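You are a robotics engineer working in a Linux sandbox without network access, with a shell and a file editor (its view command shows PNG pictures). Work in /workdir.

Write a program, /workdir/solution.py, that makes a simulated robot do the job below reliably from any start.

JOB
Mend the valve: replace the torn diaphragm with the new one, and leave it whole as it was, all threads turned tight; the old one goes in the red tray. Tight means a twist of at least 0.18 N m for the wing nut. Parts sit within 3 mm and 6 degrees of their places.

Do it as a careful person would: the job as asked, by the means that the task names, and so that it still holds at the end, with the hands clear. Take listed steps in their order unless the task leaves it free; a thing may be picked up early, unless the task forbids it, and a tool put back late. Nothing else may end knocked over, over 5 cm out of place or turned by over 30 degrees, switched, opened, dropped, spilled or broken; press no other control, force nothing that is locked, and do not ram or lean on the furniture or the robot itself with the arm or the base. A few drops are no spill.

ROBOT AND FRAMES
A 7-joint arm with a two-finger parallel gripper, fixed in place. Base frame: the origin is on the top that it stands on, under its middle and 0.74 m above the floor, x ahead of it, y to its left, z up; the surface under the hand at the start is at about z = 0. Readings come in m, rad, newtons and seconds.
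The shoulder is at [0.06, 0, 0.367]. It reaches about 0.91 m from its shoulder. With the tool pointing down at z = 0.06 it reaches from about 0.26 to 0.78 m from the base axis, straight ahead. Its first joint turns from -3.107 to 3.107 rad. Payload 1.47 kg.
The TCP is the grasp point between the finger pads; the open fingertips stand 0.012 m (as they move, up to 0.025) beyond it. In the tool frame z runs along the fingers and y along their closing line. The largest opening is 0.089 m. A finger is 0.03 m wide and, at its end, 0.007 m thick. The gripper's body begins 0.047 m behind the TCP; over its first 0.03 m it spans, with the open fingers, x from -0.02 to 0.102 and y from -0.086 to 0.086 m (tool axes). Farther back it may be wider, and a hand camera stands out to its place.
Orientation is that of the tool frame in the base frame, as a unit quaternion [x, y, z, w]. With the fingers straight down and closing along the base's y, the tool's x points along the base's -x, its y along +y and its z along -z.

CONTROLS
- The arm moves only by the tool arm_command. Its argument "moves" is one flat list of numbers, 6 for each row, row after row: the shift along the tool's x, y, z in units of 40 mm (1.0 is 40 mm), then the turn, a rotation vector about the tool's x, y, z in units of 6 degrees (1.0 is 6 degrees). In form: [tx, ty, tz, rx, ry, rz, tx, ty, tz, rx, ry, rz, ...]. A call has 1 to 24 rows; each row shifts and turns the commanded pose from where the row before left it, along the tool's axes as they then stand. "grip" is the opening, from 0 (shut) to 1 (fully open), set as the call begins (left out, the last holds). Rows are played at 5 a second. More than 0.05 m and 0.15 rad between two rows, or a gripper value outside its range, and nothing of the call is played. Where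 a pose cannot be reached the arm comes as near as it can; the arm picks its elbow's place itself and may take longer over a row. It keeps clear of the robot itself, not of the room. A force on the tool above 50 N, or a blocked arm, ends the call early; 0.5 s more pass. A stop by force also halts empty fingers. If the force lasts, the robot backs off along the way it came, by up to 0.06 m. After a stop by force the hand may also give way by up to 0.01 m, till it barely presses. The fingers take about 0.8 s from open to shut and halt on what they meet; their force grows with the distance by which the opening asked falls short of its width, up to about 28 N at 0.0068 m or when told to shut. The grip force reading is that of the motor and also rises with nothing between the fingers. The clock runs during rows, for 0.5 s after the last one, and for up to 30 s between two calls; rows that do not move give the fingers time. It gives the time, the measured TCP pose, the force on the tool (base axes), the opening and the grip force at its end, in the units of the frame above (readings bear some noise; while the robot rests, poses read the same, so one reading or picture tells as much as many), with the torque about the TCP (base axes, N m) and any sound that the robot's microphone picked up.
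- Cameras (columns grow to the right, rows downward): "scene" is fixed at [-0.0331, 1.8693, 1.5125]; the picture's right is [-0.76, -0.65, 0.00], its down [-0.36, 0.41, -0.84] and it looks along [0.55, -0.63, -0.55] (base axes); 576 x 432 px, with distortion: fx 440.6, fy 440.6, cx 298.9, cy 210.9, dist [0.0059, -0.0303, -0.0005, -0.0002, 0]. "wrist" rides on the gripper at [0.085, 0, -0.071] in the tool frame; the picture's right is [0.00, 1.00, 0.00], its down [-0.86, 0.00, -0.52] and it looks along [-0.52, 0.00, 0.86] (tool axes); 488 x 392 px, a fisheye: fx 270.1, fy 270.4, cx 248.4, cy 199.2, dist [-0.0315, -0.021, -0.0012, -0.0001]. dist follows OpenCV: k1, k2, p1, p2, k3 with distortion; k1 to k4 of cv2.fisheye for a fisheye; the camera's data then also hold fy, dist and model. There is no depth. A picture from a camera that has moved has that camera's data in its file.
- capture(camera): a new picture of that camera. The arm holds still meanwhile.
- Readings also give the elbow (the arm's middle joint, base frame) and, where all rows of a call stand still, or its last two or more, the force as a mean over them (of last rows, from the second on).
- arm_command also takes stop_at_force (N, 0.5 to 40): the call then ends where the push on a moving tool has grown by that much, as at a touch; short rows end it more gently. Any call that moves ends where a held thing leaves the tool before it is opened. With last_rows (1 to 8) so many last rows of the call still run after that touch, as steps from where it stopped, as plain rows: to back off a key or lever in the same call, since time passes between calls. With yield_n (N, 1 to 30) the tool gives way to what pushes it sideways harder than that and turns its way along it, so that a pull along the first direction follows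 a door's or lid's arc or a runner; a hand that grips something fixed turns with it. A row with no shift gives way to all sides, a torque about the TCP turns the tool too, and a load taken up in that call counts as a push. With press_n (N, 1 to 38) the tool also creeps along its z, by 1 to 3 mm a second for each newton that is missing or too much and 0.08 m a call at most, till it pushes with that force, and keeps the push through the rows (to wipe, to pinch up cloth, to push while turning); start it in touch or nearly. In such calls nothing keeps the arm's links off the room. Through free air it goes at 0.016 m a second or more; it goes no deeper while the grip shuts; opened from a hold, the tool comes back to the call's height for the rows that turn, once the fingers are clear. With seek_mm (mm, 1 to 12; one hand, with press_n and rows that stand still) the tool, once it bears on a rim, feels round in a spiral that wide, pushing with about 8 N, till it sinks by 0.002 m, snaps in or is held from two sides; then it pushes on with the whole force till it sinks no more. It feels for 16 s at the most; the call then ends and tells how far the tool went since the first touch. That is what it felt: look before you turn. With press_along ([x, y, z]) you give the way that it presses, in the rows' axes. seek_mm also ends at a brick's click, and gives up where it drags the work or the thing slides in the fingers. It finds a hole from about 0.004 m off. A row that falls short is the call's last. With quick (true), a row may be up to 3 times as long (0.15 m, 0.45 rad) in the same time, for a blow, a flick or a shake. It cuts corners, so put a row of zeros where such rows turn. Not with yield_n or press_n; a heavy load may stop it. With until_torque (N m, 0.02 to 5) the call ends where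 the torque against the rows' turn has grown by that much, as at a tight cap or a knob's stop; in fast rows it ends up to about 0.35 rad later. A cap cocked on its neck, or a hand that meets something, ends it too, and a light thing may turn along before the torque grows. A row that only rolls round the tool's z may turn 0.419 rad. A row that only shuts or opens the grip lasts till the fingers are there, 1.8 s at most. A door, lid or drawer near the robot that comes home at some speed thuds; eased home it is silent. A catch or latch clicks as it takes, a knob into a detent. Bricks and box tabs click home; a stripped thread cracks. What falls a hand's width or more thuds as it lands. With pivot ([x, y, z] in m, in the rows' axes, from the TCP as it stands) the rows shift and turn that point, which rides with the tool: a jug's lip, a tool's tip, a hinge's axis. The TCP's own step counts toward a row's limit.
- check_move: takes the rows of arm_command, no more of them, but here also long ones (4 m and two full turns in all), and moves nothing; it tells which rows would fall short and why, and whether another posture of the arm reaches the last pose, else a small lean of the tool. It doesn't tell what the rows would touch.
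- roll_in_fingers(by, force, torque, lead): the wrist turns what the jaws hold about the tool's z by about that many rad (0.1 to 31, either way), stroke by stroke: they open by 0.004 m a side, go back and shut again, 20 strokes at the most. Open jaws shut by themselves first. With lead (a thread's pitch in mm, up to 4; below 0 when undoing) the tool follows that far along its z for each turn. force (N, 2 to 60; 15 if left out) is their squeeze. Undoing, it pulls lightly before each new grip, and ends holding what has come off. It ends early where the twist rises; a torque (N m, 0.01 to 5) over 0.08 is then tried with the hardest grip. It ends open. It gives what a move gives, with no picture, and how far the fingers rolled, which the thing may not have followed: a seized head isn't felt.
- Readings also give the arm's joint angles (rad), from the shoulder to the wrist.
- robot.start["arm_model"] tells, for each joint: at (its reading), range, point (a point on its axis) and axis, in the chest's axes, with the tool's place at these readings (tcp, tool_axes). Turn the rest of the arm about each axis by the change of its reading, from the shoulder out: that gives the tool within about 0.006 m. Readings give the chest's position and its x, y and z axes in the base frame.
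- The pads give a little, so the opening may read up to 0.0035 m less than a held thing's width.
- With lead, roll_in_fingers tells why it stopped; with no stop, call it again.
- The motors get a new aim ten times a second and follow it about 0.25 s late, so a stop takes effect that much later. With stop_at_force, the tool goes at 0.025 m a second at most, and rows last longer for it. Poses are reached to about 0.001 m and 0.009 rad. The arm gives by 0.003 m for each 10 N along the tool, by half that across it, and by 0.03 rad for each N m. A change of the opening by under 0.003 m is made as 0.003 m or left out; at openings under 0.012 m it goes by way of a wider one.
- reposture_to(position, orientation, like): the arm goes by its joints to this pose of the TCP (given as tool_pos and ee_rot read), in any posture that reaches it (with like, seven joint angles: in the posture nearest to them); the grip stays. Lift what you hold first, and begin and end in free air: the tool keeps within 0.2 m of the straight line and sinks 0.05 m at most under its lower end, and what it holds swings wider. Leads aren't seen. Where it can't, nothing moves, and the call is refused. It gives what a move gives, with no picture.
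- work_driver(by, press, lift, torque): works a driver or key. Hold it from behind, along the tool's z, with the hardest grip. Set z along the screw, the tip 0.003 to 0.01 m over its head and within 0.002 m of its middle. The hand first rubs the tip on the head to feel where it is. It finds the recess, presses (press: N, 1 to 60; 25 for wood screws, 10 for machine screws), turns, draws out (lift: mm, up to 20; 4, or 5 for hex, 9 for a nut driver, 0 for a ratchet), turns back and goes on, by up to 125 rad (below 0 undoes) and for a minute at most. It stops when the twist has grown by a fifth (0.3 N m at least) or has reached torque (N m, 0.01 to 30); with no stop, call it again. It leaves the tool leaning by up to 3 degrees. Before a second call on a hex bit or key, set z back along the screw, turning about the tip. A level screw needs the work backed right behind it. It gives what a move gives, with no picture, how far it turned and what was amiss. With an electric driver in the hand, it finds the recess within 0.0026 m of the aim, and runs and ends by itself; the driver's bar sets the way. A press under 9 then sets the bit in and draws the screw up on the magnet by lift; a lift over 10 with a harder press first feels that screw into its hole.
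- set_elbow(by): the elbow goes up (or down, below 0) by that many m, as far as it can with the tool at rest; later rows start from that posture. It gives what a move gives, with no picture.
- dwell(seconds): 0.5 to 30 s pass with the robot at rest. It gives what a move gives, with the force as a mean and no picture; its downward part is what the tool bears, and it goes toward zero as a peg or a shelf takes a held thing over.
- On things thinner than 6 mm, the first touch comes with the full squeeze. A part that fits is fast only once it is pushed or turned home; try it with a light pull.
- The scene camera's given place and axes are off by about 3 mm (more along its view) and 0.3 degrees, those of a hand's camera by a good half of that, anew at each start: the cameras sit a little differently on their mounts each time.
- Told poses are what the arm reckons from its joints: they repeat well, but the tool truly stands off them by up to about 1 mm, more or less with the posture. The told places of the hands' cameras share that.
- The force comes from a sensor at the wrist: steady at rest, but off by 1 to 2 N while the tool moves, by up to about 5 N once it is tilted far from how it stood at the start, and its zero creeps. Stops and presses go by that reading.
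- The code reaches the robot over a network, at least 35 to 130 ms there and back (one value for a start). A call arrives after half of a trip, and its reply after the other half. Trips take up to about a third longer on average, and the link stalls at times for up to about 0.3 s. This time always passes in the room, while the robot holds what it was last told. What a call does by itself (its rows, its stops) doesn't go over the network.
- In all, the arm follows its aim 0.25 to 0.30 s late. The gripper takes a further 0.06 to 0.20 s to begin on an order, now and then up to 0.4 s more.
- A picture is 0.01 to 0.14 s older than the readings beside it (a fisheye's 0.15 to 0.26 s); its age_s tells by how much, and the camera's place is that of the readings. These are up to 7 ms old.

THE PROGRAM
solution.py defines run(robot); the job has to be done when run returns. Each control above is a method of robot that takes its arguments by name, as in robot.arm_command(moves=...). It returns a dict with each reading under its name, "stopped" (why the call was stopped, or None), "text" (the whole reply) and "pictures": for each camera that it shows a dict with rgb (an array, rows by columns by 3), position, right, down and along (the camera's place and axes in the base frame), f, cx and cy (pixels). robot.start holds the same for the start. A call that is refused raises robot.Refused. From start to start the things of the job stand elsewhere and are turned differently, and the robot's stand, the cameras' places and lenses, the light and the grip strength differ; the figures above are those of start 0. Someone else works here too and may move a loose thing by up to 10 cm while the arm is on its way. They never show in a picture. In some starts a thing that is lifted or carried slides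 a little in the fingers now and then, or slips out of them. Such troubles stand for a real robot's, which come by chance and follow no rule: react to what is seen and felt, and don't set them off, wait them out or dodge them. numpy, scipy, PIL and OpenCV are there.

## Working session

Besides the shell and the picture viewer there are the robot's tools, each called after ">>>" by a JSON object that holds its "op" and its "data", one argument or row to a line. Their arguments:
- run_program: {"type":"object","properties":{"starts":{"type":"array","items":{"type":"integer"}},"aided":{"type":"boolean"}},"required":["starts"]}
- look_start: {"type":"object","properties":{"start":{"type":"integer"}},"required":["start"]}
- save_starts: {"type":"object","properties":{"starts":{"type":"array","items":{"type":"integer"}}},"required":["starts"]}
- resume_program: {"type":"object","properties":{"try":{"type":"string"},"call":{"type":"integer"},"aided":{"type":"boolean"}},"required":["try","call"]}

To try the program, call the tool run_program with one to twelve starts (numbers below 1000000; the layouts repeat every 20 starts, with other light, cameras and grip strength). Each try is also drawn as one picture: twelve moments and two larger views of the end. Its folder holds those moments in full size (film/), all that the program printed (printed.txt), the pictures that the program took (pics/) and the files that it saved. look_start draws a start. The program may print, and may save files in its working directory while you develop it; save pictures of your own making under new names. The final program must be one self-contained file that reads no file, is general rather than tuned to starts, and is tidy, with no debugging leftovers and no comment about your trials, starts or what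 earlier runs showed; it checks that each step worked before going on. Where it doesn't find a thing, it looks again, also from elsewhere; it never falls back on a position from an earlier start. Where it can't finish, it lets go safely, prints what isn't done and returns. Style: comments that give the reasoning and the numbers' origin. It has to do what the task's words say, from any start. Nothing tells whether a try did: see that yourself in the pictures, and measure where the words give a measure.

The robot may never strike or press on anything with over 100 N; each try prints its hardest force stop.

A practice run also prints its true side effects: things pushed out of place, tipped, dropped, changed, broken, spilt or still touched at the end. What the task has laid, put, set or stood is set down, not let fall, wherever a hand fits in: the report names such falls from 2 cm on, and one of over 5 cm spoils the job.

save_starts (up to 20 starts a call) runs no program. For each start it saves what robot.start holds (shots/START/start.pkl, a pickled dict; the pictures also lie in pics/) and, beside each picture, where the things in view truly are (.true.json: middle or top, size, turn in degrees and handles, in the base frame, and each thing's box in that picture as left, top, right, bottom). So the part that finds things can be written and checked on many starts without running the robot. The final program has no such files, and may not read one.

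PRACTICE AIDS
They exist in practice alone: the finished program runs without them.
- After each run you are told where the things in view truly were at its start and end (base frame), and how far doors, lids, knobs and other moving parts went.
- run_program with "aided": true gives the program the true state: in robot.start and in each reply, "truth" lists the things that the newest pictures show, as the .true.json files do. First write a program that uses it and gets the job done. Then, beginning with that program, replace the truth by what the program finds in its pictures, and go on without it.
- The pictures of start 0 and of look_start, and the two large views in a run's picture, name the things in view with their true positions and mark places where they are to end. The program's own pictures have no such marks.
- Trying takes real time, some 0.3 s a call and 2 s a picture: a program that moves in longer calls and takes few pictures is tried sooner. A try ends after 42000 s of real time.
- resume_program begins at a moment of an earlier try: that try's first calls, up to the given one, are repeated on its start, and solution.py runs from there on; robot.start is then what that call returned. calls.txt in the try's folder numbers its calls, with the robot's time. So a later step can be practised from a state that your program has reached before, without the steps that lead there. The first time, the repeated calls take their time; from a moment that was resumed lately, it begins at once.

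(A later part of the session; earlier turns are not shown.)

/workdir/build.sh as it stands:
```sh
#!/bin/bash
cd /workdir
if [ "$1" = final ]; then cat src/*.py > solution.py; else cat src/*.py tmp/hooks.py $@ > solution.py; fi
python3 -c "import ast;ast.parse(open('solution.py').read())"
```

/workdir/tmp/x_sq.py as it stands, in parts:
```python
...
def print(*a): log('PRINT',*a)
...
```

```bash
cd /workdir && ./build.sh; for s in 119 113 114 108; do grep HELD runs/039_start$s/log.txt | sed -E "s/ *HELD (...).*\[(.*)\] gap.*/\2/; s/ tilt /\//; s/'//g" | tr '\n' ' '; echo; grep -E "insert\(" runs/039_start$s/log.txt | sed -E 's/.*insert\((...).*p \[ *[-0-9.]+ +[-0-9.]+ +([-0-9.]+) *\].*/\2/' | tr '\n' ' '; echo; done; n=$(grep -n "PRINT Setback: the torn diaphragm has slipped" runs/039_start108/log.txt | cut -d: -f1); sed -n "$((n-12)),\$p" runs/039_start108/log.txt | cut -c1-190 | head -70
```

```text
0.2/0 -0.9/0 0.2/0 -0.7/2 -0.4/0 -0.3/0 0.4/0 -1.1/0 0.8/2 -0.1/0 -0.0/0 -0.2/0 -0.7/1 0.2/0 -0.2/0 -0.6/0 -0.7/0 -0.2/0 0.3/0 -0.7/0 -0.2/0 0.1/0 0.0/0 -0.3/0 -0.0/0 -0.4/0 -0.3/0 -0.6/0 -0.1/0 
83. 81.1 81.8 81.6 81.7 82.6 82.1 81.4 81.5 81.9 82.3 82.4 82. 82.3 
-0.1/1 -0.2/1 0.3/0 -0.4/0 -0.3/2 -0.3/0 -0.1/1 -0.4/0 0.1/1 0.1/0 0.3/0 -0.8/0 -0.5/0 0.3/0 0.0/0 -0.1/0 -0.2/1 -0.0/0 0.2/0 -0.0/0 -0.2/0 -0.3/0 -0.0/0 -0.6/0 -0.5/0 0.2/0 0.1/0 -0.1/0 0.1/0 
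81.8 81.7 81.2 82.4 82.4 81.3 81.2 81.4 82. 82.1 81.7 81.9 82.4 82.3 
-0.3/1 0.1/0 -0.3/0 0.5/0 0.3/0 -0.0/0 -0.2/0 0.4/0 0.4/0 -0.5/0 -0.1/0 0.6/0 -0.4/0 -0.0/0 -0.2/0 0.0/1 -0.4/0 0.3/0 -0.1/0 0.8/0 0.1/0 -0.5/0 0.7/0 0.1/0 -0.5/0 -0.3/0 -0.2/0 0.5/0 -0.3/0 -0.4/0 
82. 80.8 83.5 82.7 82.4 81.8 81.6 79. 82.4 81.6 81.6 82.1 82.6 82.5 
-0.6/0 0.0/0 0.7/0 -0.2/0 -0.7/0 -0.1/2 0.2/2 0.0/0 -0.3/0 0.0/0 0.7/0 -0.5/0 -0.5/0 0.5/0 0.4/0 -0.6/0 -0.1/0 -0.0/0 -0.1/0 -0.5/0 0.9/0 -0.4/0 0.4/0 -0.4/0 -0.6/0 -0.7/0 -0.2/0 0.1/0 -0.1/0 -0.7/0 
82.5 82.6 81.7 81.7 81.9 81.4 80.9 81.7 81.8 92.4 81.3 81. 83.3 82.9 81.2 
 part p104 new diaphragm True [0.1 1. ] 0.0 agree 0.83 TRUE-est [ 0.6 -0.6  0.4] tilt 0/0 yaw -68
1333s c727 > pick_up(torn diaphragm:loose)
 part p105 torn diaphragm True [ 0.  -0.1] 0.0 agree 0.73 TRUE-est [ 0.2 -0.4 -0. ] tilt 0/0 yaw 157
 c732 p105 approach(torn diaphragm:lost) ->  p [ 143.8 -340.3   37. ] yaw -91 lean -0 F [-0.2  0.2  0. ] Mz 0.02 gap 36.8 
 part p106 torn diaphragm True [-0.2  0.2] 0.0 agree 0.73 TRUE-est [ 0.3 -0.6 -0. ] tilt 0/0 yaw 157
 c734 p106 close_on(torn diaphragm:lost) ->  p [ 143.7 -340.7   37.9] yaw -91 lean -0 F [-0.5  0.7  3. ] Mz 0.02 gap 7.6 
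 c736 p106 lift(torn diaphragm:lost) ->  p [ 143.6 -341.    48.9] yaw -91 lean -0 F [-0.2  0.8  0. ] Mz 0.00 gap 7.6 
 HELD torn diaphragm true-est z ['-0.5 tilt 0'] gap 7.6
1351s c738 > fit(torn diaphragm:hand)
 ! c740 1356.4 stopped in row 6: the held thing left the tool; the commanded pose is now the measured one 
 c741 X insert(torn diaphragm:hand) the torn diaphragm has slipped out of the fingers | p [ 447.1 -203.4   92.4] yaw -102 lean 0 F [-0.5  0.3 -0.1] Mz 0.01 gap 0.0 q [-0.4  0.4 -0.1  2.4  0.
c741 X fit(torn diaphragm:hand) the torn diaphragm has slipped out of the fingers | p [ 447.1 -203.4   92.4] yaw -102 lean 0 F [-0.5  0.3 -0.1] Mz 0.01 gap 0.0 q [-0.4  0.4 -0.1  2.4  0.1  0
PRINT Setback: the torn diaphragm has slipped out of the fingers.
1358s c741 > get_clear()
1364s c744 > find_part(torn diaphragm:lost)
 c751 p110 search_part(torn diaphragm:lost) -> False at [ 447.1 -203.    54.5] tilt 0 TRUE-est [-67.1 -78.  -53.5] tilt 112/0 yaw 169 
 c751 p110 search_part(torn diaphragm:lost) -> True at [ 377.1 -272.9   12.6] tilt 110 TRUE-est [ 0.3 -0.1  0.5] tilt 112/110 yaw -41 cpu 58.5
1381s c751 > pick_up(torn diaphragm:loose)
 c757 p110 shift_clear(torn diaphragm:loose) ->  p [ 424.9 -280.4   84.4] yaw -56 lean 0 F [ 0.2 -0.1 -0.1] Mz 0.01 gap 0.0 cpu 4.6
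c757 X pick_up(torn diaphragm:loose) the torn diaphragm lay out of the fingers' reach | p [ 424.9 -280.4   84.4] yaw -56 lean 0 F [ 0.2 -0.1 -0.1] Mz 0.01 gap 0.0 q [-0.6  0.4 -0.1  2.3  0.1
PRINT Setback: the torn diaphragm lay out of the fingers' reach.
1427s c757 > get_clear()
1434s c760 > find_part(torn diaphragm:lost)
 c766 p113 search_part(torn diaphragm:lost) -> False at [ 422.5 -273.1   12.6] tilt 110 TRUE-est [-30.1  -1.8   0.5] tilt 112/110 yaw -36 
 c766 p113 search_part(torn diaphragm:lost) -> True at [ 398.8 -275.4   12.6] tilt 110 TRUE-est [ 0.3 -0.2  0.4] tilt 112/110 yaw 11 cpu 49.9
1448s c766 > pick_up(torn diaphragm:loose)
 c772 p113 shift_clear(torn diaphragm:loose) ->  p [ 438.5 -283.5   92.2] yaw -40 lean 0 F [ 0.4 -0.1  0.1] Mz 0.00 gap 0.0 cpu 5.1
c772 X pick_up(torn diaphragm:loose) the torn diaphragm lay out of the fingers' reach | p [ 438.5 -283.5   92.2] yaw -40 lean 0 F [ 0.4 -0.1  0.1] Mz 0.00 gap 0.0 q [-0.6  0.4 -0.   2.2  0. 
PRINT Setback: the torn diaphragm lay out of the fingers' reach.
1495s c772 > get_clear()
1501s c775 > find_part(torn diaphragm:lost)
 c781 p116 search_part(torn diaphragm:lost) -> False at [ 442.8 -276.    12.6] tilt 110 TRUE-est [-16.7  16.4  -0.6] tilt 0/110 yaw -77 
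 c781 p116 search_part(torn diaphragm:lost) -> True at [ 421.3 -266.9   -0.7] tilt 0 TRUE-est [ 0.7 -0.1  0.7] tilt 0/0 yaw -106 cpu 51.9
1515s c781 > pick_up(torn diaphragm:loose)
 part p117 torn diaphragm True [ 0.6 -0.4] 0.0 agree 0.76 TRUE-est [0.1 0.3 0.7] tilt 0/0 yaw -106
 c790 p117 approach(torn diaphragm:lost) ->  p [ 422.  -267.8   35.9] yaw 90 lean 0 F [-0.4 -0.2 -0.1] Mz 0.02 gap 37.3 
 part p118 torn diaphragm True [-0.6 -1.3] 0.0 agree 0.60 TRUE-est [0.7 1.6 0.7] tilt 0/0 yaw -106
 c792 p118 close_on(torn diaphragm:lost) ->  p [ 422.  -268.    36.2] yaw 90 lean 0 F [ 0.  -0.2  0.6] Mz 0.01 gap 7.6 
 c794 p118 lift(torn diaphragm:lost) ->  p [ 422.1 -267.6   47.3] yaw 90 lean 0 F [-0.5  0.5  0.3] Mz 0.01 gap 7.6 
 HELD torn diaphragm true-est z ['0.9 tilt 0'] gap 7.6
1569s c796 > fit(torn diaphragm:hand)
 valve p120 True [ 0.2 -0. ] -0.04 agree 0.74
 c806 p120 insert(torn diaphragm:hand) ->  p [ 497.2 -132.    81.3] yaw -105 lean -0 F [0.  0.6 0.3] Mz 0.02 gap 7.6 
 c809 p120 let_go(torn diaphragm:hand) ->  p [ 497.6 -131.7  123.2] yaw -105 lean -0 F [-0.2  0.4 -0.2] Mz 0.01 gap 36.8 
 valve p121 True [-0.  0.] 0.01 agree 0.79
 c811 p121 check_seat(torn diaphragm:valve) ->  valve TRUE-est [ 0.2 -0.6  0. ] tilt 0/0 yaw -112 
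1591s c811 > take_from_valve(torn diaphragm:valve)
 valve p122 True [-0.3 -0. ] 0.02 agree 0.78
 c815 p122 approach(torn diaphragm:valve) ->  p [ 496.7 -131.7   80.9] yaw -105 lean -0 F [-0.1  0.  -0.3] Mz 0.02 gap 36.8 
 c816 p122 close_on(torn diaphragm:valve) ->  p [ 496.7 -131.7   81.7] yaw -105 lean -0 F [-0.5 -0.2  2.4] Mz 0.01 gap 7.6 
 c818 p122 lift(torn diaphragm:valve) ->  p [ 496.5 -132.1   93. ] yaw -105 lean -0 F [-0.3  0.7 -0.2] Mz 0.01 gap 7.6 
 HELD torn diaphragm true-est z ['-0.4 tilt 0'] gap 7.6
1604s c820 > set_down(torn diaphragm:hand, bench)
 c827 p123 let_go(torn diaphragm:hand) ->  p [ 144.3 -339.7   80. ] yaw -91 lean 0 F [ 0.3  0.1 -0.1] Mz 0.01 gap 36.8 
 part p124 torn diaphragm True [-0.3 -0.7] 0.0 agree 0.79 TRUE-est [ 0.  -0.2 -0. ] tilt 0/0 yaw -113
1619s c828 > pick_up(new diaphragm:loose)
 part p125 new diaphragm True [-0.2 -0.5] 0.0 agree 0.82 TRUE-est [ 0.7 -0.1  0.4] tilt 0/0 yaw -68
 c834 p125 approach(new diaphragm:lost) ->  p [358.9 -75.6  35.8] yaw 46 lean -0 F [0.  0.4 0.1] Mz 0.02 gap 36.8 
 part p126 new diaphragm True [-0.2 -0.1] 0.0 agree 0.73 TRUE-est [ 0.9 -0.   0.4] tilt 0/0 yaw -68
 c836 p126 close_on(new diaphragm:lost) ->  p [359.  -75.8  36. ] yaw 46 lean -0 F [ 0.2 -0.1  0.7] Mz 0.02 gap 7.6 
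 c838 p126 lift(new diaphragm:lost) ->  p [358.7 -75.7  47.9] yaw 46 lean -0 F [-0.4  0.1 -0.1] Mz 0.01 gap 7.6 
 HELD new diaphragm true-est z ['0.4 tilt 0'] gap 7.6
1638s c840 > fit(new diaphragm:hand)
 valve p128 True [-0.1  0.1] -0.01 agree 0.75
 c850 p128 insert(new diaphragm:hand) ->  p [ 496.7 -131.6   81. ] yaw -105 lean -0 F [-0.4  0.2  0.1] Mz 0.01 gap 7.6 
 c853 p128 let_go(new diaphragm:hand) ->  p [ 497.2 -132.3  123.5] yaw -105 lean -0 F [-0.1  0.1  0.2] Mz 0.01 gap 37.3 
 valve p129 True [ 0.2 -0.2] 0.04 agree 0.79
 c855 p129 check_seat(new diaphragm:valve) ->  valve TRUE-est [ 0.4 -0.5  0.4] tilt 0/0 yaw -68 
1659s c855 > take_from_valve(new diaphragm:valve)
 valve p130 True [ 0. -0.] 0.01 agree 0.79
```

```bash
cd /workdir && ./build.sh final && rm -rf tmp/src_v7 && cp -r src tmp/src_v7 && cp solution.py tmp/final_v7.py && grep -nE "open\(|pickle|truth|log\(|hook|trial|start [0-9]" solution.py | grep -v "np.log"; wc -l solution.py; tail -12 solution.py
```

```text
2074 solution.py
                        for part in [spare, *outer[::-1]] if not self.arrived(part, 'valve')]


def run(robot):
    repair = Repair(robot)
    for stage in (repair.mend, repair.withdraw):
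        try:
            stage()
        except Trouble as trouble:
            print(f'Stopped: {trouble}.')
    notes = repair.unfinished()
    print('Not done: ' + '; '.join(notes) + '.' if notes else 'The valve is mended.')
```

>>> {"op": "run_program", "data": {
  "starts": [120,121,122,123,124,125,126,127,128,129,130,131]
}}

```text
start 120: the program ran to its end; ended at 1317 s after 630 calls; force stops 0; side effects: none; picture: runs/040_start120/film.png
truly, at the start (base frame, m): fill valve body middle [0.546, -0.027, 0.043], turned 138.0 degrees; new diaphragm middle [0.331, -0.037, 0.013], turned 180.0 degrees; clamp bracket middle [0.546, -0.027, 0.072], turned 138.0 degrees; solenoid coil middle [0.549, -0.024, 0.09], turned 138.0 degrees; wing nut middle [0.514, 0.001, 0.083], turned 138.0 degrees; coil cap middle [0.546, -0.027, 0.112], turned 138.0 degrees; scrap top [0.29, -0.215, 0.004], turned 180.0 degrees; red tray middle [0.29, -0.215, 0.013], turned 180.0 degrees; valve leaflet middle [0.53, -0.43, 0.133], turned 180.0 degrees; white spares tray middle [0.331, -0.037, 0.006], turned 180.0 degrees
truly, at the end (base frame, m): fill valve body middle [0.544, -0.028, 0.043], turned 138.0 degrees; valve bonnet middle [0.545, -0.028, 0.079], turned 138.0 degrees; clamp bracket middle [0.545, -0.028, 0.072], turned 138.0 degrees; solenoid coil middle [0.548, -0.024, 0.09], turned 138.0 degrees; wing nut middle [0.576, -0.057, 0.083], turned 52.0 degrees; wing nut middle [0.512, 0.001, 0.083], turned -118.0 degrees; coil cap middle [0.545, -0.028, 0.112], turned 142.0 degrees; torn diaphragm middle [0.325, -0.178, 0.013], turned 56.0 degrees; scrap top [0.291, -0.211, 0.004], turned -179.0 degrees; red tray middle [0.291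, -0.211, 0.013], turned -179.0 degrees; white spares tray middle [0.331, -0.037, 0.006], turned 180.0 degrees; valve leaflet middle [0.53, -0.43, 0.133], turned 180.0 degrees
Setback: the coil has slipped out of the fingers.
The valve is mended.

start 121: the program ran to its end; ended at 1555 s after 712 calls; force stops 0; side effects: none; picture: runs/040_start121/film.png
truly, at the start (base frame, m): fill valve body middle [0.393, -0.123, 0.043], turned -175.0 degrees; new diaphragm middle [0.219, -0.113, 0.013], turned -150.0 degrees; valve bonnet middle [0.393, -0.123, 0.079], turned -175.0 degrees; clamp bracket middle [0.393, -0.123, 0.072], turned -175.0 degrees; solenoid coil middle [0.393, -0.118, 0.09], turned -175.0 degrees; wing nut middle [0.436, -0.119, 0.083], turned -175.0 degrees; wing nut middle [0.351, -0.127, 0.083], turned -175.0 degrees; coil cap middle [0.393, -0.123, 0.112], turned -175.0 degrees; scrap top [0.19, -0.315, 0.004], turned 180.0 degrees; valve leaflet middle [0.442, -0.533, 0.133], turned -179.0 degrees; red tray middle [0.19, -0.315, 0.013], turned 180.0 degrees; white spares tray middle [0.219, -0.113, 0.006], turned -150.0 degrees; grey work tray middle [0.68, -0.26, 0.008], turned 180.0 degrees
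truly, at the end (base frame, m): fill valve body middle [0.392, -0.122, 0.043], turned -175.0 degrees; valve bonnet middle [0.392, -0.122, 0.079], turned -169.0 degrees; clamp bracket middle [0.392, -0.122, 0.072], turned -175.0 degrees; solenoid coil middle [0.392, -0.116, 0.09], turned -175.0 degrees; wing nut middle [0.435, -0.119, 0.083], turned -122.0 degrees; wing nut middle [0.349, -0.125, 0.083], turned -137.0 degrees; coil cap middle [0.392, -0.122, 0.112], turned -174.0 degrees; torn diaphragm middle [0.224, -0.313, 0.013], turned -152.0 degrees; scrap top [0.19, -0.315, 0.004], turned 180.0 degrees; red tray middle [0.19, -0.315, 0.013], turned 180.0 degrees; valve leaflet middle [0.442, -0.533, 0.133], turned -179.0 degrees; white spares tray middle [0.219, -0.113, 0.006], turned -150.0 degrees
Setback: the new diaphragm has moved.
Setback: the bracket has slipped out of the fingers.
The valve is mended.

start 122: the program ran to its end; ended at 1307 s after 624 calls; force stops 0; side effects: none; picture: runs/040_start122/film.png
truly, at the start (base frame, m): fill valve body middle [0.435, -0.013, 0.043], turned -173.0 degrees; new diaphragm middle [0.277, 0.0, 0.013], turned 178.0 degrees; valve bonnet middle [0.435, -0.013, 0.079], turned -173.0 degrees; clamp bracket middle [0.435, -0.013, 0.072], turned -173.0 degrees; solenoid coil middle [0.435, -0.008, 0.09], turned -173.0 degrees; wing nut middle [0.478, -0.007, 0.083], turned -173.0 degrees; wing nut middle [0.393, -0.018, 0.083], turned -173.0 degrees; coil cap middle [0.435, -0.013, 0.112], turned -173.0 degrees; scrap top [0.24, -0.165, 0.004], turned 180.0 degrees; white spares tray middle [0.277, 0.0, 0.006], turned 178.0 degrees; red tray middle [0.24, -0.165, 0.013], turned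 180.0 degrees; grey work tray middle [0.752, -0.101, 0.008], turned -177.0 degrees; valve leaflet middle [0.48, -0.38, 0.133], turned 180.0 degrees
truly, at the end (base frame, m): fill valve body middle [0.435, -0.012, 0.043], turned -172.0 degrees; valve bonnet middle [0.434, -0.013, 0.079], turned -172.0 degrees; clamp bracket middle [0.434, -0.013, 0.072], turned -172.0 degrees; solenoid coil middle [0.434, -0.007, 0.09], turned -172.0 degrees; wing nut middle [0.477, -0.006, 0.083], turned -117.0 degrees; wing nut middle [0.392, -0.018, 0.083], turned -113.0 degrees; coil cap middle [0.434, -0.013, 0.112], turned -172.0 degrees; torn diaphragm middle [0.272, -0.168, 0.013], turned -128.0 degrees; scrap top [0.24, -0.165, 0.004], turned 180.0 degrees; red tray middle [0.24, -0.165, 0.013], turned 180.0 degrees; valve leaflet middle [0.48, -0.38, 0.133], turned 180.0 degrees; white spares tray middle [0.277, 0.0, 0.006], turned 178.0 degrees
The valve is mended.

start 123: the program ran to its end; ended at 1318 s after 642 calls; force stops 0; side effects: none; picture: runs/040_start123/film.png
truly, at the start (base frame, m): fill valve body middle [0.449, -0.11, 0.043], turned 142.0 degrees; new diaphragm middle [0.223, -0.134, 0.013], turned -147.0 degrees; valve bonnet middle [0.449, -0.11, 0.079], turned 142.0 degrees; clamp bracket middle [0.449, -0.11, 0.072], turned 142.0 degrees; solenoid coil middle [0.452, -0.106, 0.09], turned 142.0 degrees; wing nut middle [0.483, -0.136, 0.083], turned 142.0 degrees; wing nut middle [0.415, -0.084, 0.083], turned 142.0 degrees; coil cap middle [0.449, -0.11, 0.112], turned 142.0 degrees; scrap top [0.189, -0.311, 0.004], turned 180.0 degrees; valve leaflet middle [0.462, -0.53, 0.133], turned 176.0 degrees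; red tray middle [0.189, -0.311, 0.013], turned 180.0 degrees; white spares tray middle [0.223, -0.134, 0.006], turned -147.0 degrees; grey work tray middle [0.696, -0.249, 0.008], turned -179.0 degrees
truly, at the end (base frame, m): fill valve body middle [0.448, -0.111, 0.043], turned 142.0 degrees; valve bonnet middle [0.448, -0.111, 0.079], turned 142.0 degrees; clamp bracket middle [0.448, -0.111, 0.072], turned 142.0 degrees; solenoid coil middle [0.451, -0.106, 0.09], turned 143.0 degrees; wing nut middle [0.482, -0.137, 0.083], turned -135.0 degrees; wing nut middle [0.414, -0.084, 0.083], turned -130.0 degrees; coil cap middle [0.448, -0.111, 0.112], turned 142.0 degrees; torn diaphragm middle [0.224, -0.3, 0.013], turned 30.0 degrees; scrap top [0.189, -0.311, 0.004], turned 180.0 degrees; red tray middle [0.189, -0.311, 0.013], turned 180.0 degrees; white spares tray middle [0.223, -0.134, 0.006], turned -147.0 degrees; valve leaflet middle [0.462, -0.53, 0.133], turned 176.0 degrees
The valve is mended.

start 124: the program ran to its end; ended at 1244 s after 630 calls; force stops 0; side effects: none; picture: runs/040_start124/film.png
truly, at the start (base frame, m): fill valve body middle [0.46, -0.109, 0.043], turned 142.0 degrees; new diaphragm middle [0.276, -0.034, 0.013], turned -168.0 degrees; valve bonnet middle [0.46, -0.109, 0.079], turned 142.0 degrees; clamp bracket middle [0.46, -0.109, 0.072], turned 142.0 degrees; solenoid coil middle [0.463, -0.105, 0.09], turned 142.0 degrees; wing nut middle [0.494, -0.135, 0.083], turned 142.0 degrees; wing nut middle [0.426, -0.083, 0.083], turned 142.0 degrees; coil cap middle [0.46, -0.109, 0.112], turned 142.0 degrees; scrap top [0.24, -0.215, 0.004], turned 180.0 degrees; white spares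 tray middle [0.276, -0.034, 0.006], turned -168.0 degrees
truly, at the end (base frame, m): fill valve body middle [0.458, -0.11, 0.043], turned 142.0 degrees; valve bonnet middle [0.459, -0.11, 0.079], turned 142.0 degrees; clamp bracket middle [0.458, -0.11, 0.072], turned 142.0 degrees; solenoid coil middle [0.461, -0.106, 0.09], turned 142.0 degrees; wing nut middle [0.492, -0.136, 0.083], turned -134.0 degrees; wing nut middle [0.424, -0.083, 0.083], turned -131.0 degrees; coil cap middle [0.459, -0.11, 0.112], turned 143.0 degrees; torn diaphragm middle [0.273, -0.197, 0.013], turned 47.0 degrees; scrap top [0.24, -0.215, 0.004], turned 180.0 degrees; red tray middle [0.24, -0.215, 0.013], turned 180.0 degrees; white spares tray middle [0.276, -0.034, 0.006], turned -168.0 degrees; valve leaflet middle [0.503, -0.431, 0.133], turned -179.0 degrees
The valve is mended.

start 125: the program ran to its end; ended at 1294 s after 644 calls; force stops 0; side effects: none; picture: runs/040_start125/film.png
truly, at the start (base frame, m): fill valve body middle [0.414, -0.134, 0.043], turned 131.0 degrees; new diaphragm middle [0.22, -0.065, 0.013], turned 154.0 degrees; valve bonnet middle [0.414, -0.134, 0.079], turned 131.0 degrees; clamp bracket middle [0.414, -0.134, 0.072], turned 131.0 degrees; solenoid coil middle [0.417, -0.131, 0.09], turned 131.0 degrees; wing nut middle [0.442, -0.167, 0.083], turned 131.0 degrees; wing nut middle [0.385, -0.102, 0.083], turned 131.0 degrees; coil cap middle [0.414, -0.134, 0.112], turned 131.0 degrees; scrap top [0.19, -0.265, 0.004], turned 180.0 degrees; white spares tray middle [0.22, -0.065, 0.006], turned 154.0 degrees; grey work tray middle [0.68, -0.21, 0.008], turned 180.0 degrees; valve leaflet middle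 [0.479, -0.479, 0.133], turned -179.0 degrees; red tray middle [0.19, -0.265, 0.013], turned 180.0 degrees
truly, at the end (base frame, m): fill valve body middle [0.413, -0.134, 0.043], turned 131.0 degrees; valve bonnet middle [0.413, -0.133, 0.079], turned 130.0 degrees; clamp bracket middle [0.413, -0.133, 0.072], turned 130.0 degrees; solenoid coil middle [0.416, -0.13, 0.09], turned 130.0 degrees; wing nut middle [0.441, -0.167, 0.083], turned -136.0 degrees; wing nut middle [0.385, -0.101, 0.083], turned -134.0 degrees; coil cap middle [0.413, -0.134, 0.112], turned 131.0 degrees; torn diaphragm middle [0.224, -0.263, 0.013], turned 32.0 degrees; scrap top [0.19, -0.265, 0.004], turned 180.0 degrees; red tray middle [0.19, -0.265, 0.013], turned 180.0 degrees; valve leaflet middle [0.479, -0.479, 0.133], turned -179.0 degrees; white spares tray middle [0.22, -0.065, 0.006], turned 154.0 degrees
The valve is mended.

start 126: the program ran to its end; ended at 1217 s after 609 calls; force stops 0; side effects: none; picture: runs/040_start126/film.png
truly, at the start (base frame, m): fill valve body middle [0.52, -0.079, 0.043], turned 139.0 degrees; new diaphragm middle [0.332, -0.141, 0.013], turned 172.0 degrees; valve bonnet middle [0.52, -0.079, 0.079], turned 139.0 degrees; clamp bracket middle [0.52, -0.079, 0.072], turned 139.0 degrees; solenoid coil middle [0.524, -0.076, 0.09], turned 139.0 degrees; wing nut middle [0.553, -0.107, 0.083], turned 139.0 degrees; wing nut middle [0.488, -0.051, 0.083], turned 139.0 degrees; coil cap middle [0.52, -0.079, 0.112], turned 139.0 degrees; scrap top [0.29, -0.315, 0.004], turned 180.0 degrees; red tray middle [0.29, -0.315, 0.013], turned 180.0 degrees; white spares tray middle [0.332, -0.141, 0.006],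 turned 172.0 degrees; valve leaflet middle [0.53, -0.53, 0.133], turned 180.0 degrees
truly, at the end (base frame, m): fill valve body middle [0.519, -0.08, 0.043], turned 139.0 degrees; valve bonnet middle [0.52, -0.081, 0.079], turned 139.0 degrees; clamp bracket middle [0.52, -0.08, 0.072], turned 139.0 degrees; solenoid coil middle [0.523, -0.077, 0.09], turned 140.0 degrees; wing nut middle [0.552, -0.108, 0.083], turned -122.0 degrees; wing nut middle [0.487, -0.052, 0.083], turned -118.0 degrees; coil cap middle [0.52, -0.081, 0.112], turned 139.0 degrees; torn diaphragm middle [0.325, -0.317, 0.013], turned 40.0 degrees; scrap top [0.29, -0.315, 0.004], turned 180.0 degrees; red tray middle [0.29, -0.315, 0.013], turned 180.0 degrees; valve leaflet middle [0.53, -0.53, 0.133], turned 180.0 degrees; white spares tray middle [0.332, -0.141, 0.006], turned 172.0 degrees
The valve is mended.

start 127: the program ran to its end; ended at 1335 s after 650 calls; force stops 1, the hardest at 50 N; side effects: none; picture: runs/040_start127/film.png
truly, at the start (base frame, m): fill valve body middle [0.355, -0.064, 0.043], turned -121.0 degrees; new diaphragm middle [0.187, -0.079, 0.013], turned 175.0 degrees; valve bonnet middle [0.355, -0.064, 0.079], turned -121.0 degrees; clamp bracket middle [0.355, -0.064, 0.072], turned -121.0 degrees; solenoid coil middle [0.351, -0.062, 0.09], turned -121.0 degrees; wing nut middle [0.377, -0.027, 0.083], turned -121.0 degrees; wing nut middle [0.333, -0.101, 0.083], turned -121.0 degrees; coil cap middle [0.355, -0.064, 0.112], turned -121.0 degrees; scrap top [0.14, -0.265, 0.004], turned 180.0 degrees
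truly, at the end (base frame, m): fill valve body middle [0.354, -0.064, 0.043], turned -121.0 degrees; valve bonnet middle [0.354, -0.064, 0.079], turned -121.0 degrees; clamp bracket middle [0.354, -0.065, 0.072], turned -121.0 degrees; solenoid coil middle [0.349, -0.062, 0.09], turned -121.0 degrees; wing nut middle [0.331, -0.1, 0.083], turned 49.0 degrees; coil cap middle [0.354, -0.064, 0.112], turned -124.0 degrees; torn diaphragm middle [0.172, -0.264, 0.013], turned -156.0 degrees; scrap top [0.14, -0.265, 0.004], turned 180.0 degrees; red tray middle [0.14, -0.265, 0.013], turned 180.0 degrees; valve leaflet middle [0.406, -0.48, 0.133], turned 178.0 degrees; white spares tray middle [0.187, -0.079, 0.006], turned 175.0 degrees
The valve is mended.

start 128: the program ran to its end; ended at 1351 s after 648 calls; force stops 0; side effects: none; picture: runs/040_start128/film.png
truly, at the start (base frame, m): fill valve body middle [0.497, -0.133, 0.043], turned 165.0 degrees; new diaphragm middle [0.328, -0.172, 0.013], turned 164.0 degrees; valve bonnet middle [0.497, -0.133, 0.079], turned 165.0 degrees; clamp bracket middle [0.497, -0.133, 0.072], turned 165.0 degrees; solenoid coil middle [0.498, -0.128, 0.09], turned 165.0 degrees; wing nut middle [0.539, -0.144, 0.083], turned 165.0 degrees; wing nut middle [0.456, -0.121, 0.083], turned 165.0 degrees; coil cap middle [0.497, -0.133, 0.112], turned 165.0 degrees; scrap top [0.29, -0.315, 0.004], turned 180.0 degrees; white spares tray middle [0.328, -0.172, 0.006], turned 164.0 degrees
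truly, at the end (base frame, m): fill valve body middle [0.496, -0.132, 0.043], turned 165.0 degrees; valve bonnet middle [0.496, -0.133, 0.079], turned 164.0 degrees; clamp bracket middle [0.496, -0.133, 0.072], turned 165.0 degrees; solenoid coil middle [0.498, -0.128, 0.09], turned 165.0 degrees; wing nut middle [0.538, -0.143, 0.083], turned -139.0 degrees; wing nut middle [0.455, -0.121, 0.083], turned -132.0 degrees; coil cap middle [0.496, -0.133, 0.112], turned 23.0 degrees; torn diaphragm middle [0.324, -0.304, 0.013], turned -139.0 degrees; scrap top [0.29, -0.315, 0.004], turned 180.0 degrees; red tray middle [0.29, -0.315, 0.013], turned 180.0 degrees; white spares tray middle [0.328, -0.172, 0.006], turned 164.0 degrees; valve leaflet middle [0.549, -0.533, 0.133], turned 178.0 degrees
Setback: the cap has slipped out of the fingers.
The valve is mended.

start 129: the program ran to its end; ended at 1217 s after 601 calls; force stops 0; side effects: none; picture: runs/040_start129/film.png
truly, at the start (base frame, m): fill valve body middle [0.534, -0.232, 0.043], turned 151.0 degrees; new diaphragm middle [0.344, -0.183, 0.013], turned -175.0 degrees; valve bonnet middle [0.534, -0.232, 0.079], turned 151.0 degrees; clamp bracket middle [0.534, -0.232, 0.072], turned 151.0 degrees; solenoid coil middle [0.536, -0.228, 0.09], turned 151.0 degrees; wing nut middle [0.496, -0.211, 0.083], turned 151.0 degrees; coil cap middle [0.534, -0.232, 0.112], turned 151.0 degrees; scrap top [0.29, -0.315, 0.004], turned 180.0 degrees; white spares tray middle [0.344, -0.183, 0.006], turned -175.0 degrees; red tray middle [0.29, -0.315, 0.013], turned 180.0 degrees
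truly, at the end (base frame, m): fill valve body middle [0.533, -0.232, 0.043], turned 151.0 degrees; valve bonnet middle [0.532, -0.233, 0.079], turned 151.0 degrees; clamp bracket middle [0.533, -0.233, 0.072], turned 151.0 degrees; solenoid coil middle [0.535, -0.229, 0.09], turned 151.0 degrees; wing nut middle [0.57, -0.253, 0.083], turned -143.0 degrees; wing nut middle [0.495, -0.212, 0.083], turned -138.0 degrees; coil cap middle [0.532, -0.233, 0.112], turned 151.0 degrees; torn diaphragm middle [0.321, -0.32, 0.013], turned 39.0 degrees; scrap top [0.29, -0.315, 0.004], turned 180.0 degrees; red tray middle [0.29, -0.315, 0.013], turned 180.0 degrees; valve leaflet middle [0.524, -0.543, 0.133], turned 180.0 degrees; white spares tray middle [0.344, -0.183, 0.006], turned -175.0 degrees
The valve is mended.

start 130: the program ran to its end; ended at 1465 s after 678 calls; force stops 0; side effects: none; picture: runs/040_start130/film.png
truly, at the start (base frame, m): fill valve body middle [0.518, -0.201, 0.043], turned -158.0 degrees; new diaphragm middle [0.341, -0.156, 0.013], turned -157.0 degrees; valve bonnet middle [0.518, -0.201, 0.079], turned -158.0 degrees; clamp bracket middle [0.518, -0.201, 0.072], turned -158.0 degrees; solenoid coil middle [0.516, -0.196, 0.09], turned -158.0 degrees; wing nut middle [0.558, -0.185, 0.083], turned -158.0 degrees; wing nut middle [0.478, -0.217, 0.083], turned -158.0 degrees; coil cap middle [0.518, -0.201, 0.112], turned -158.0 degrees; scrap top [0.29, -0.315, 0.004], turned 180.0 degrees; red tray middle [0.29, -0.315, 0.013], turned 180.0 degrees; white spares tray middle [0.341, -0.156, 0.006], turned -157.0 degrees; valve leaflet middle [0.53, -0.53, 0.133], turned 180.0 degrees
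truly, at the end (base frame, m): fill valve body middle [0.517, -0.2, 0.043], turned -158.0 degrees; valve bonnet middle [0.517, -0.2, 0.079], turned 39.0 degrees; clamp bracket middle [0.517, -0.2, 0.072], turned -159.0 degrees; solenoid coil middle [0.515, -0.195, 0.09], turned -158.0 degrees; wing nut middle [0.556, -0.184, 0.083], turned -137.0 degrees; wing nut middle [0.477, -0.216, 0.083], turned -140.0 degrees; coil cap middle [0.517, -0.2, 0.112], turned -154.0 degrees; torn diaphragm middle [0.324, -0.298, 0.013], turned -139.0 degrees; scrap top [0.29, -0.315, 0.004], turned 180.0 degrees; red tray middle [0.29, -0.315, 0.013], turned 180.0 degrees; white spares tray middle [0.341, -0.156, 0.006], turned -157.0 degrees; valve leaflet middle [0.53, -0.53, 0.133], turned 180.0 degrees
Setback: the bonnet has slipped out of the fingers.
Setback: the first wing nut is not where it was.
The valve is mended.

start 131: the program ran to its end; ended at 1272 s after 626 calls; force stops 0; side effects: none; picture: runs/040_start131/film.png
truly, at the start (base frame, m): fill valve body middle [0.513, -0.158, 0.043], turned 169.0 degrees; new diaphragm middle [0.348, -0.07, 0.013], turned -177.0 degrees; valve bonnet middle [0.513, -0.158, 0.079], turned 169.0 degrees; clamp bracket middle [0.513, -0.158, 0.072], turned 169.0 degrees; solenoid coil middle [0.514, -0.153, 0.09], turned 169.0 degrees; wing nut middle [0.555, -0.166, 0.083], turned 169.0 degrees; wing nut middle [0.471, -0.15, 0.083], turned 169.0 degrees; coil cap middle [0.513, -0.158, 0.112], turned 169.0 degrees; scrap top [0.29, -0.265, 0.004], turned 180.0 degrees; white spares tray middle [0.348, -0.07, 0.006], turned -177.0 degrees
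truly, at the end (base frame, m): fill valve body middle [0.512, -0.158, 0.043], turned 169.0 degrees; valve bonnet middle [0.512, -0.158, 0.079], turned 169.0 degrees; clamp bracket middle [0.511, -0.158, 0.072], turned 169.0 degrees; solenoid coil middle [0.512, -0.153, 0.09], turned 170.0 degrees; wing nut middle [0.554, -0.166, 0.083], turned -135.0 degrees; wing nut middle [0.469, -0.15, 0.083], turned -145.0 degrees; coil cap middle [0.512, -0.158, 0.112], turned 174.0 degrees; torn diaphragm middle [0.324, -0.235, 0.013], turned -131.0 degrees; scrap top [0.29, -0.264, 0.004], turned -180.0 degrees; red tray middle [0.29, -0.264, 0.013], turned -180.0 degrees; valve leaflet middle [0.516, -0.48, 0.133], turned 180.0 degrees; white spares tray middle [0.348, -0.07, 0.006], turned -177.0 degrees
The valve is mended.
```

```bash
cd /workdir; cmp solution.py tmp/final_v7.py && ls runs/040_start127 runs/040_start127/film; ls runs/040_start127/pics | wc -l; grep -n -i -E "force|stop" runs/040_start127/calls.txt | head; ls runs/040_start127/pics | grep wrist.png | tr '\n' ' '
```

```text
runs/040_start127:
calls.txt
film
film.png
pics
printed.txt
solution.py

runs/040_start127/film:
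00_0s.png
01_42s.png
02_91s.png
03_137s.png
04_208s.png
05_329s.png
06_458s.png
07_708s.png
08_829s.png
09_974s.png
10_1201s.png
11_1335s.png
130
000_wrist.png 005_wrist.png 007_wrist.png 010_wrist.png 012_wrist.png 015_wrist.png 017_wrist.png 020_wrist.png 022_wrist.png 025_wrist.png 042_wrist.png 045_wrist.png 065_wrist.png 068_wrist.png 176_wrist.png 178_wrist.png 264_wrist.png 266_wrist.png 279_wrist.png 281_wrist.png 294_wrist.png 296_wrist.png 310_wrist.png 312_wrist.png 320_wrist.png 328_wrist.png 333_wrist.png 335_wrist.png 337_wrist.png 343_wrist.png 358_wrist.png 365_wrist.png 369_wrist.png 374_wrist.png 387_wrist.png 390_wrist.png 397_wrist.png 402_wrist.png 410_wrist.png 414_wrist.png 421_wrist.png 426_wrist.png 439_wrist.png 442_wrist.png 449_wrist.png 454_wrist.png 468_wrist.png 471_wrist.png 474_wrist.png 479_wrist.png 555_wrist.png 558_wrist.png 564_wrist.png 648_wrist.png 651_wrist.png 656_wrist.png 672_wrist.png 675_wrist.png 678_wrist.png 681_wrist.png 687_wrist.png 696_wrist.png 701_wrist.png 708_wrist.png 
```

View /workdir/runs/040_start127/film.png

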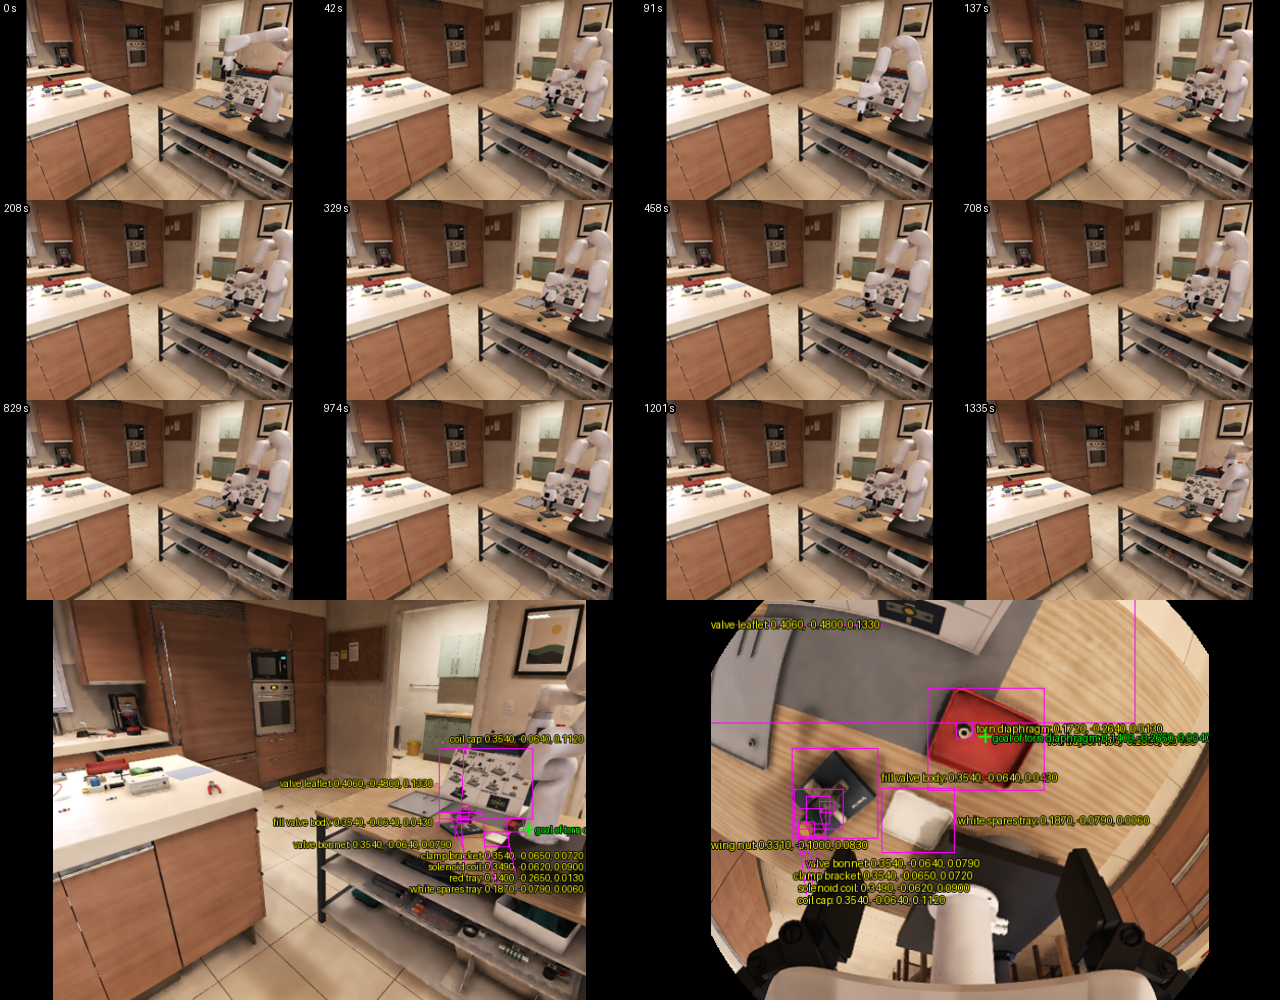

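```bash
cd /workdir && cmp solution.py tmp/final_v7.py && echo same && wc -l solution.py && ls runs/040_start127/pics | tail -30 && cat runs/040_start127/printed.txt | tail -20
```

```text
same
2074 solution.py
479_wrist.json
479_wrist.png
555_wrist.json
555_wrist.png
558_wrist.json
558_wrist.png
564_wrist.json
564_wrist.png
648_wrist.json
648_wrist.png
651_wrist.json
651_wrist.png
656_wrist.json
656_wrist.png
672_wrist.json
672_wrist.png
675_wrist.json
675_wrist.png
678_wrist.json
678_wrist.png
681_wrist.json
681_wrist.png
687_wrist.json
687_wrist.png
696_wrist.json
696_wrist.png
701_wrist.json
701_wrist.png
708_wrist.json
708_wrist.png
The valve is mended.
```

```bash
cd /workdir && python3 -c "
from PIL import Image
import glob
fs=['672','675','678','681','687','696','701','708']
ims=[Image.open(f'runs/040_start127/pics/{f}_wrist.png').convert('RGB') for f in fs]
w,h=ims[0].size
M=Image.new('RGB',(w*4,h*2))
for i,im in enumerate(ims): M.paste(im,((i%4)*w,(i//4)*h))
M.save('tmp/late127.png')
print(M.size)
"; ls runs/040_start127; cat runs/040_start127/*.txt | grep -iv "^[0-9]" | head -40
```

```text
(1952, 784)
calls.txt
film
film.png
pics
printed.txt
solution.py
The valve is mended.
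```

View /workdir/tmp/late127.png

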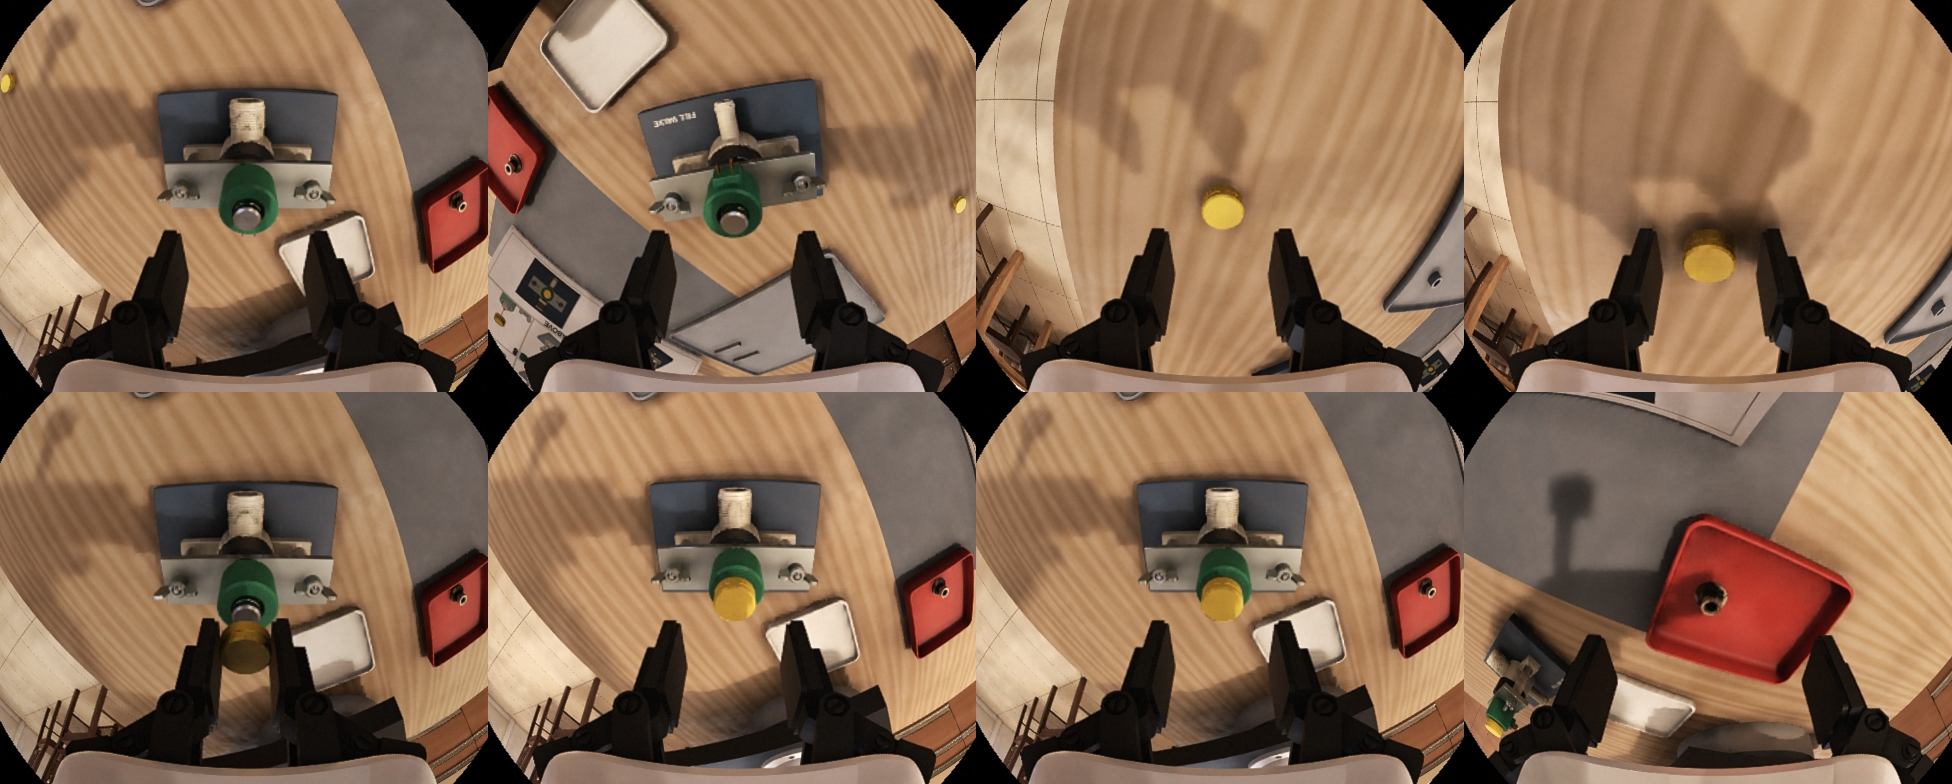

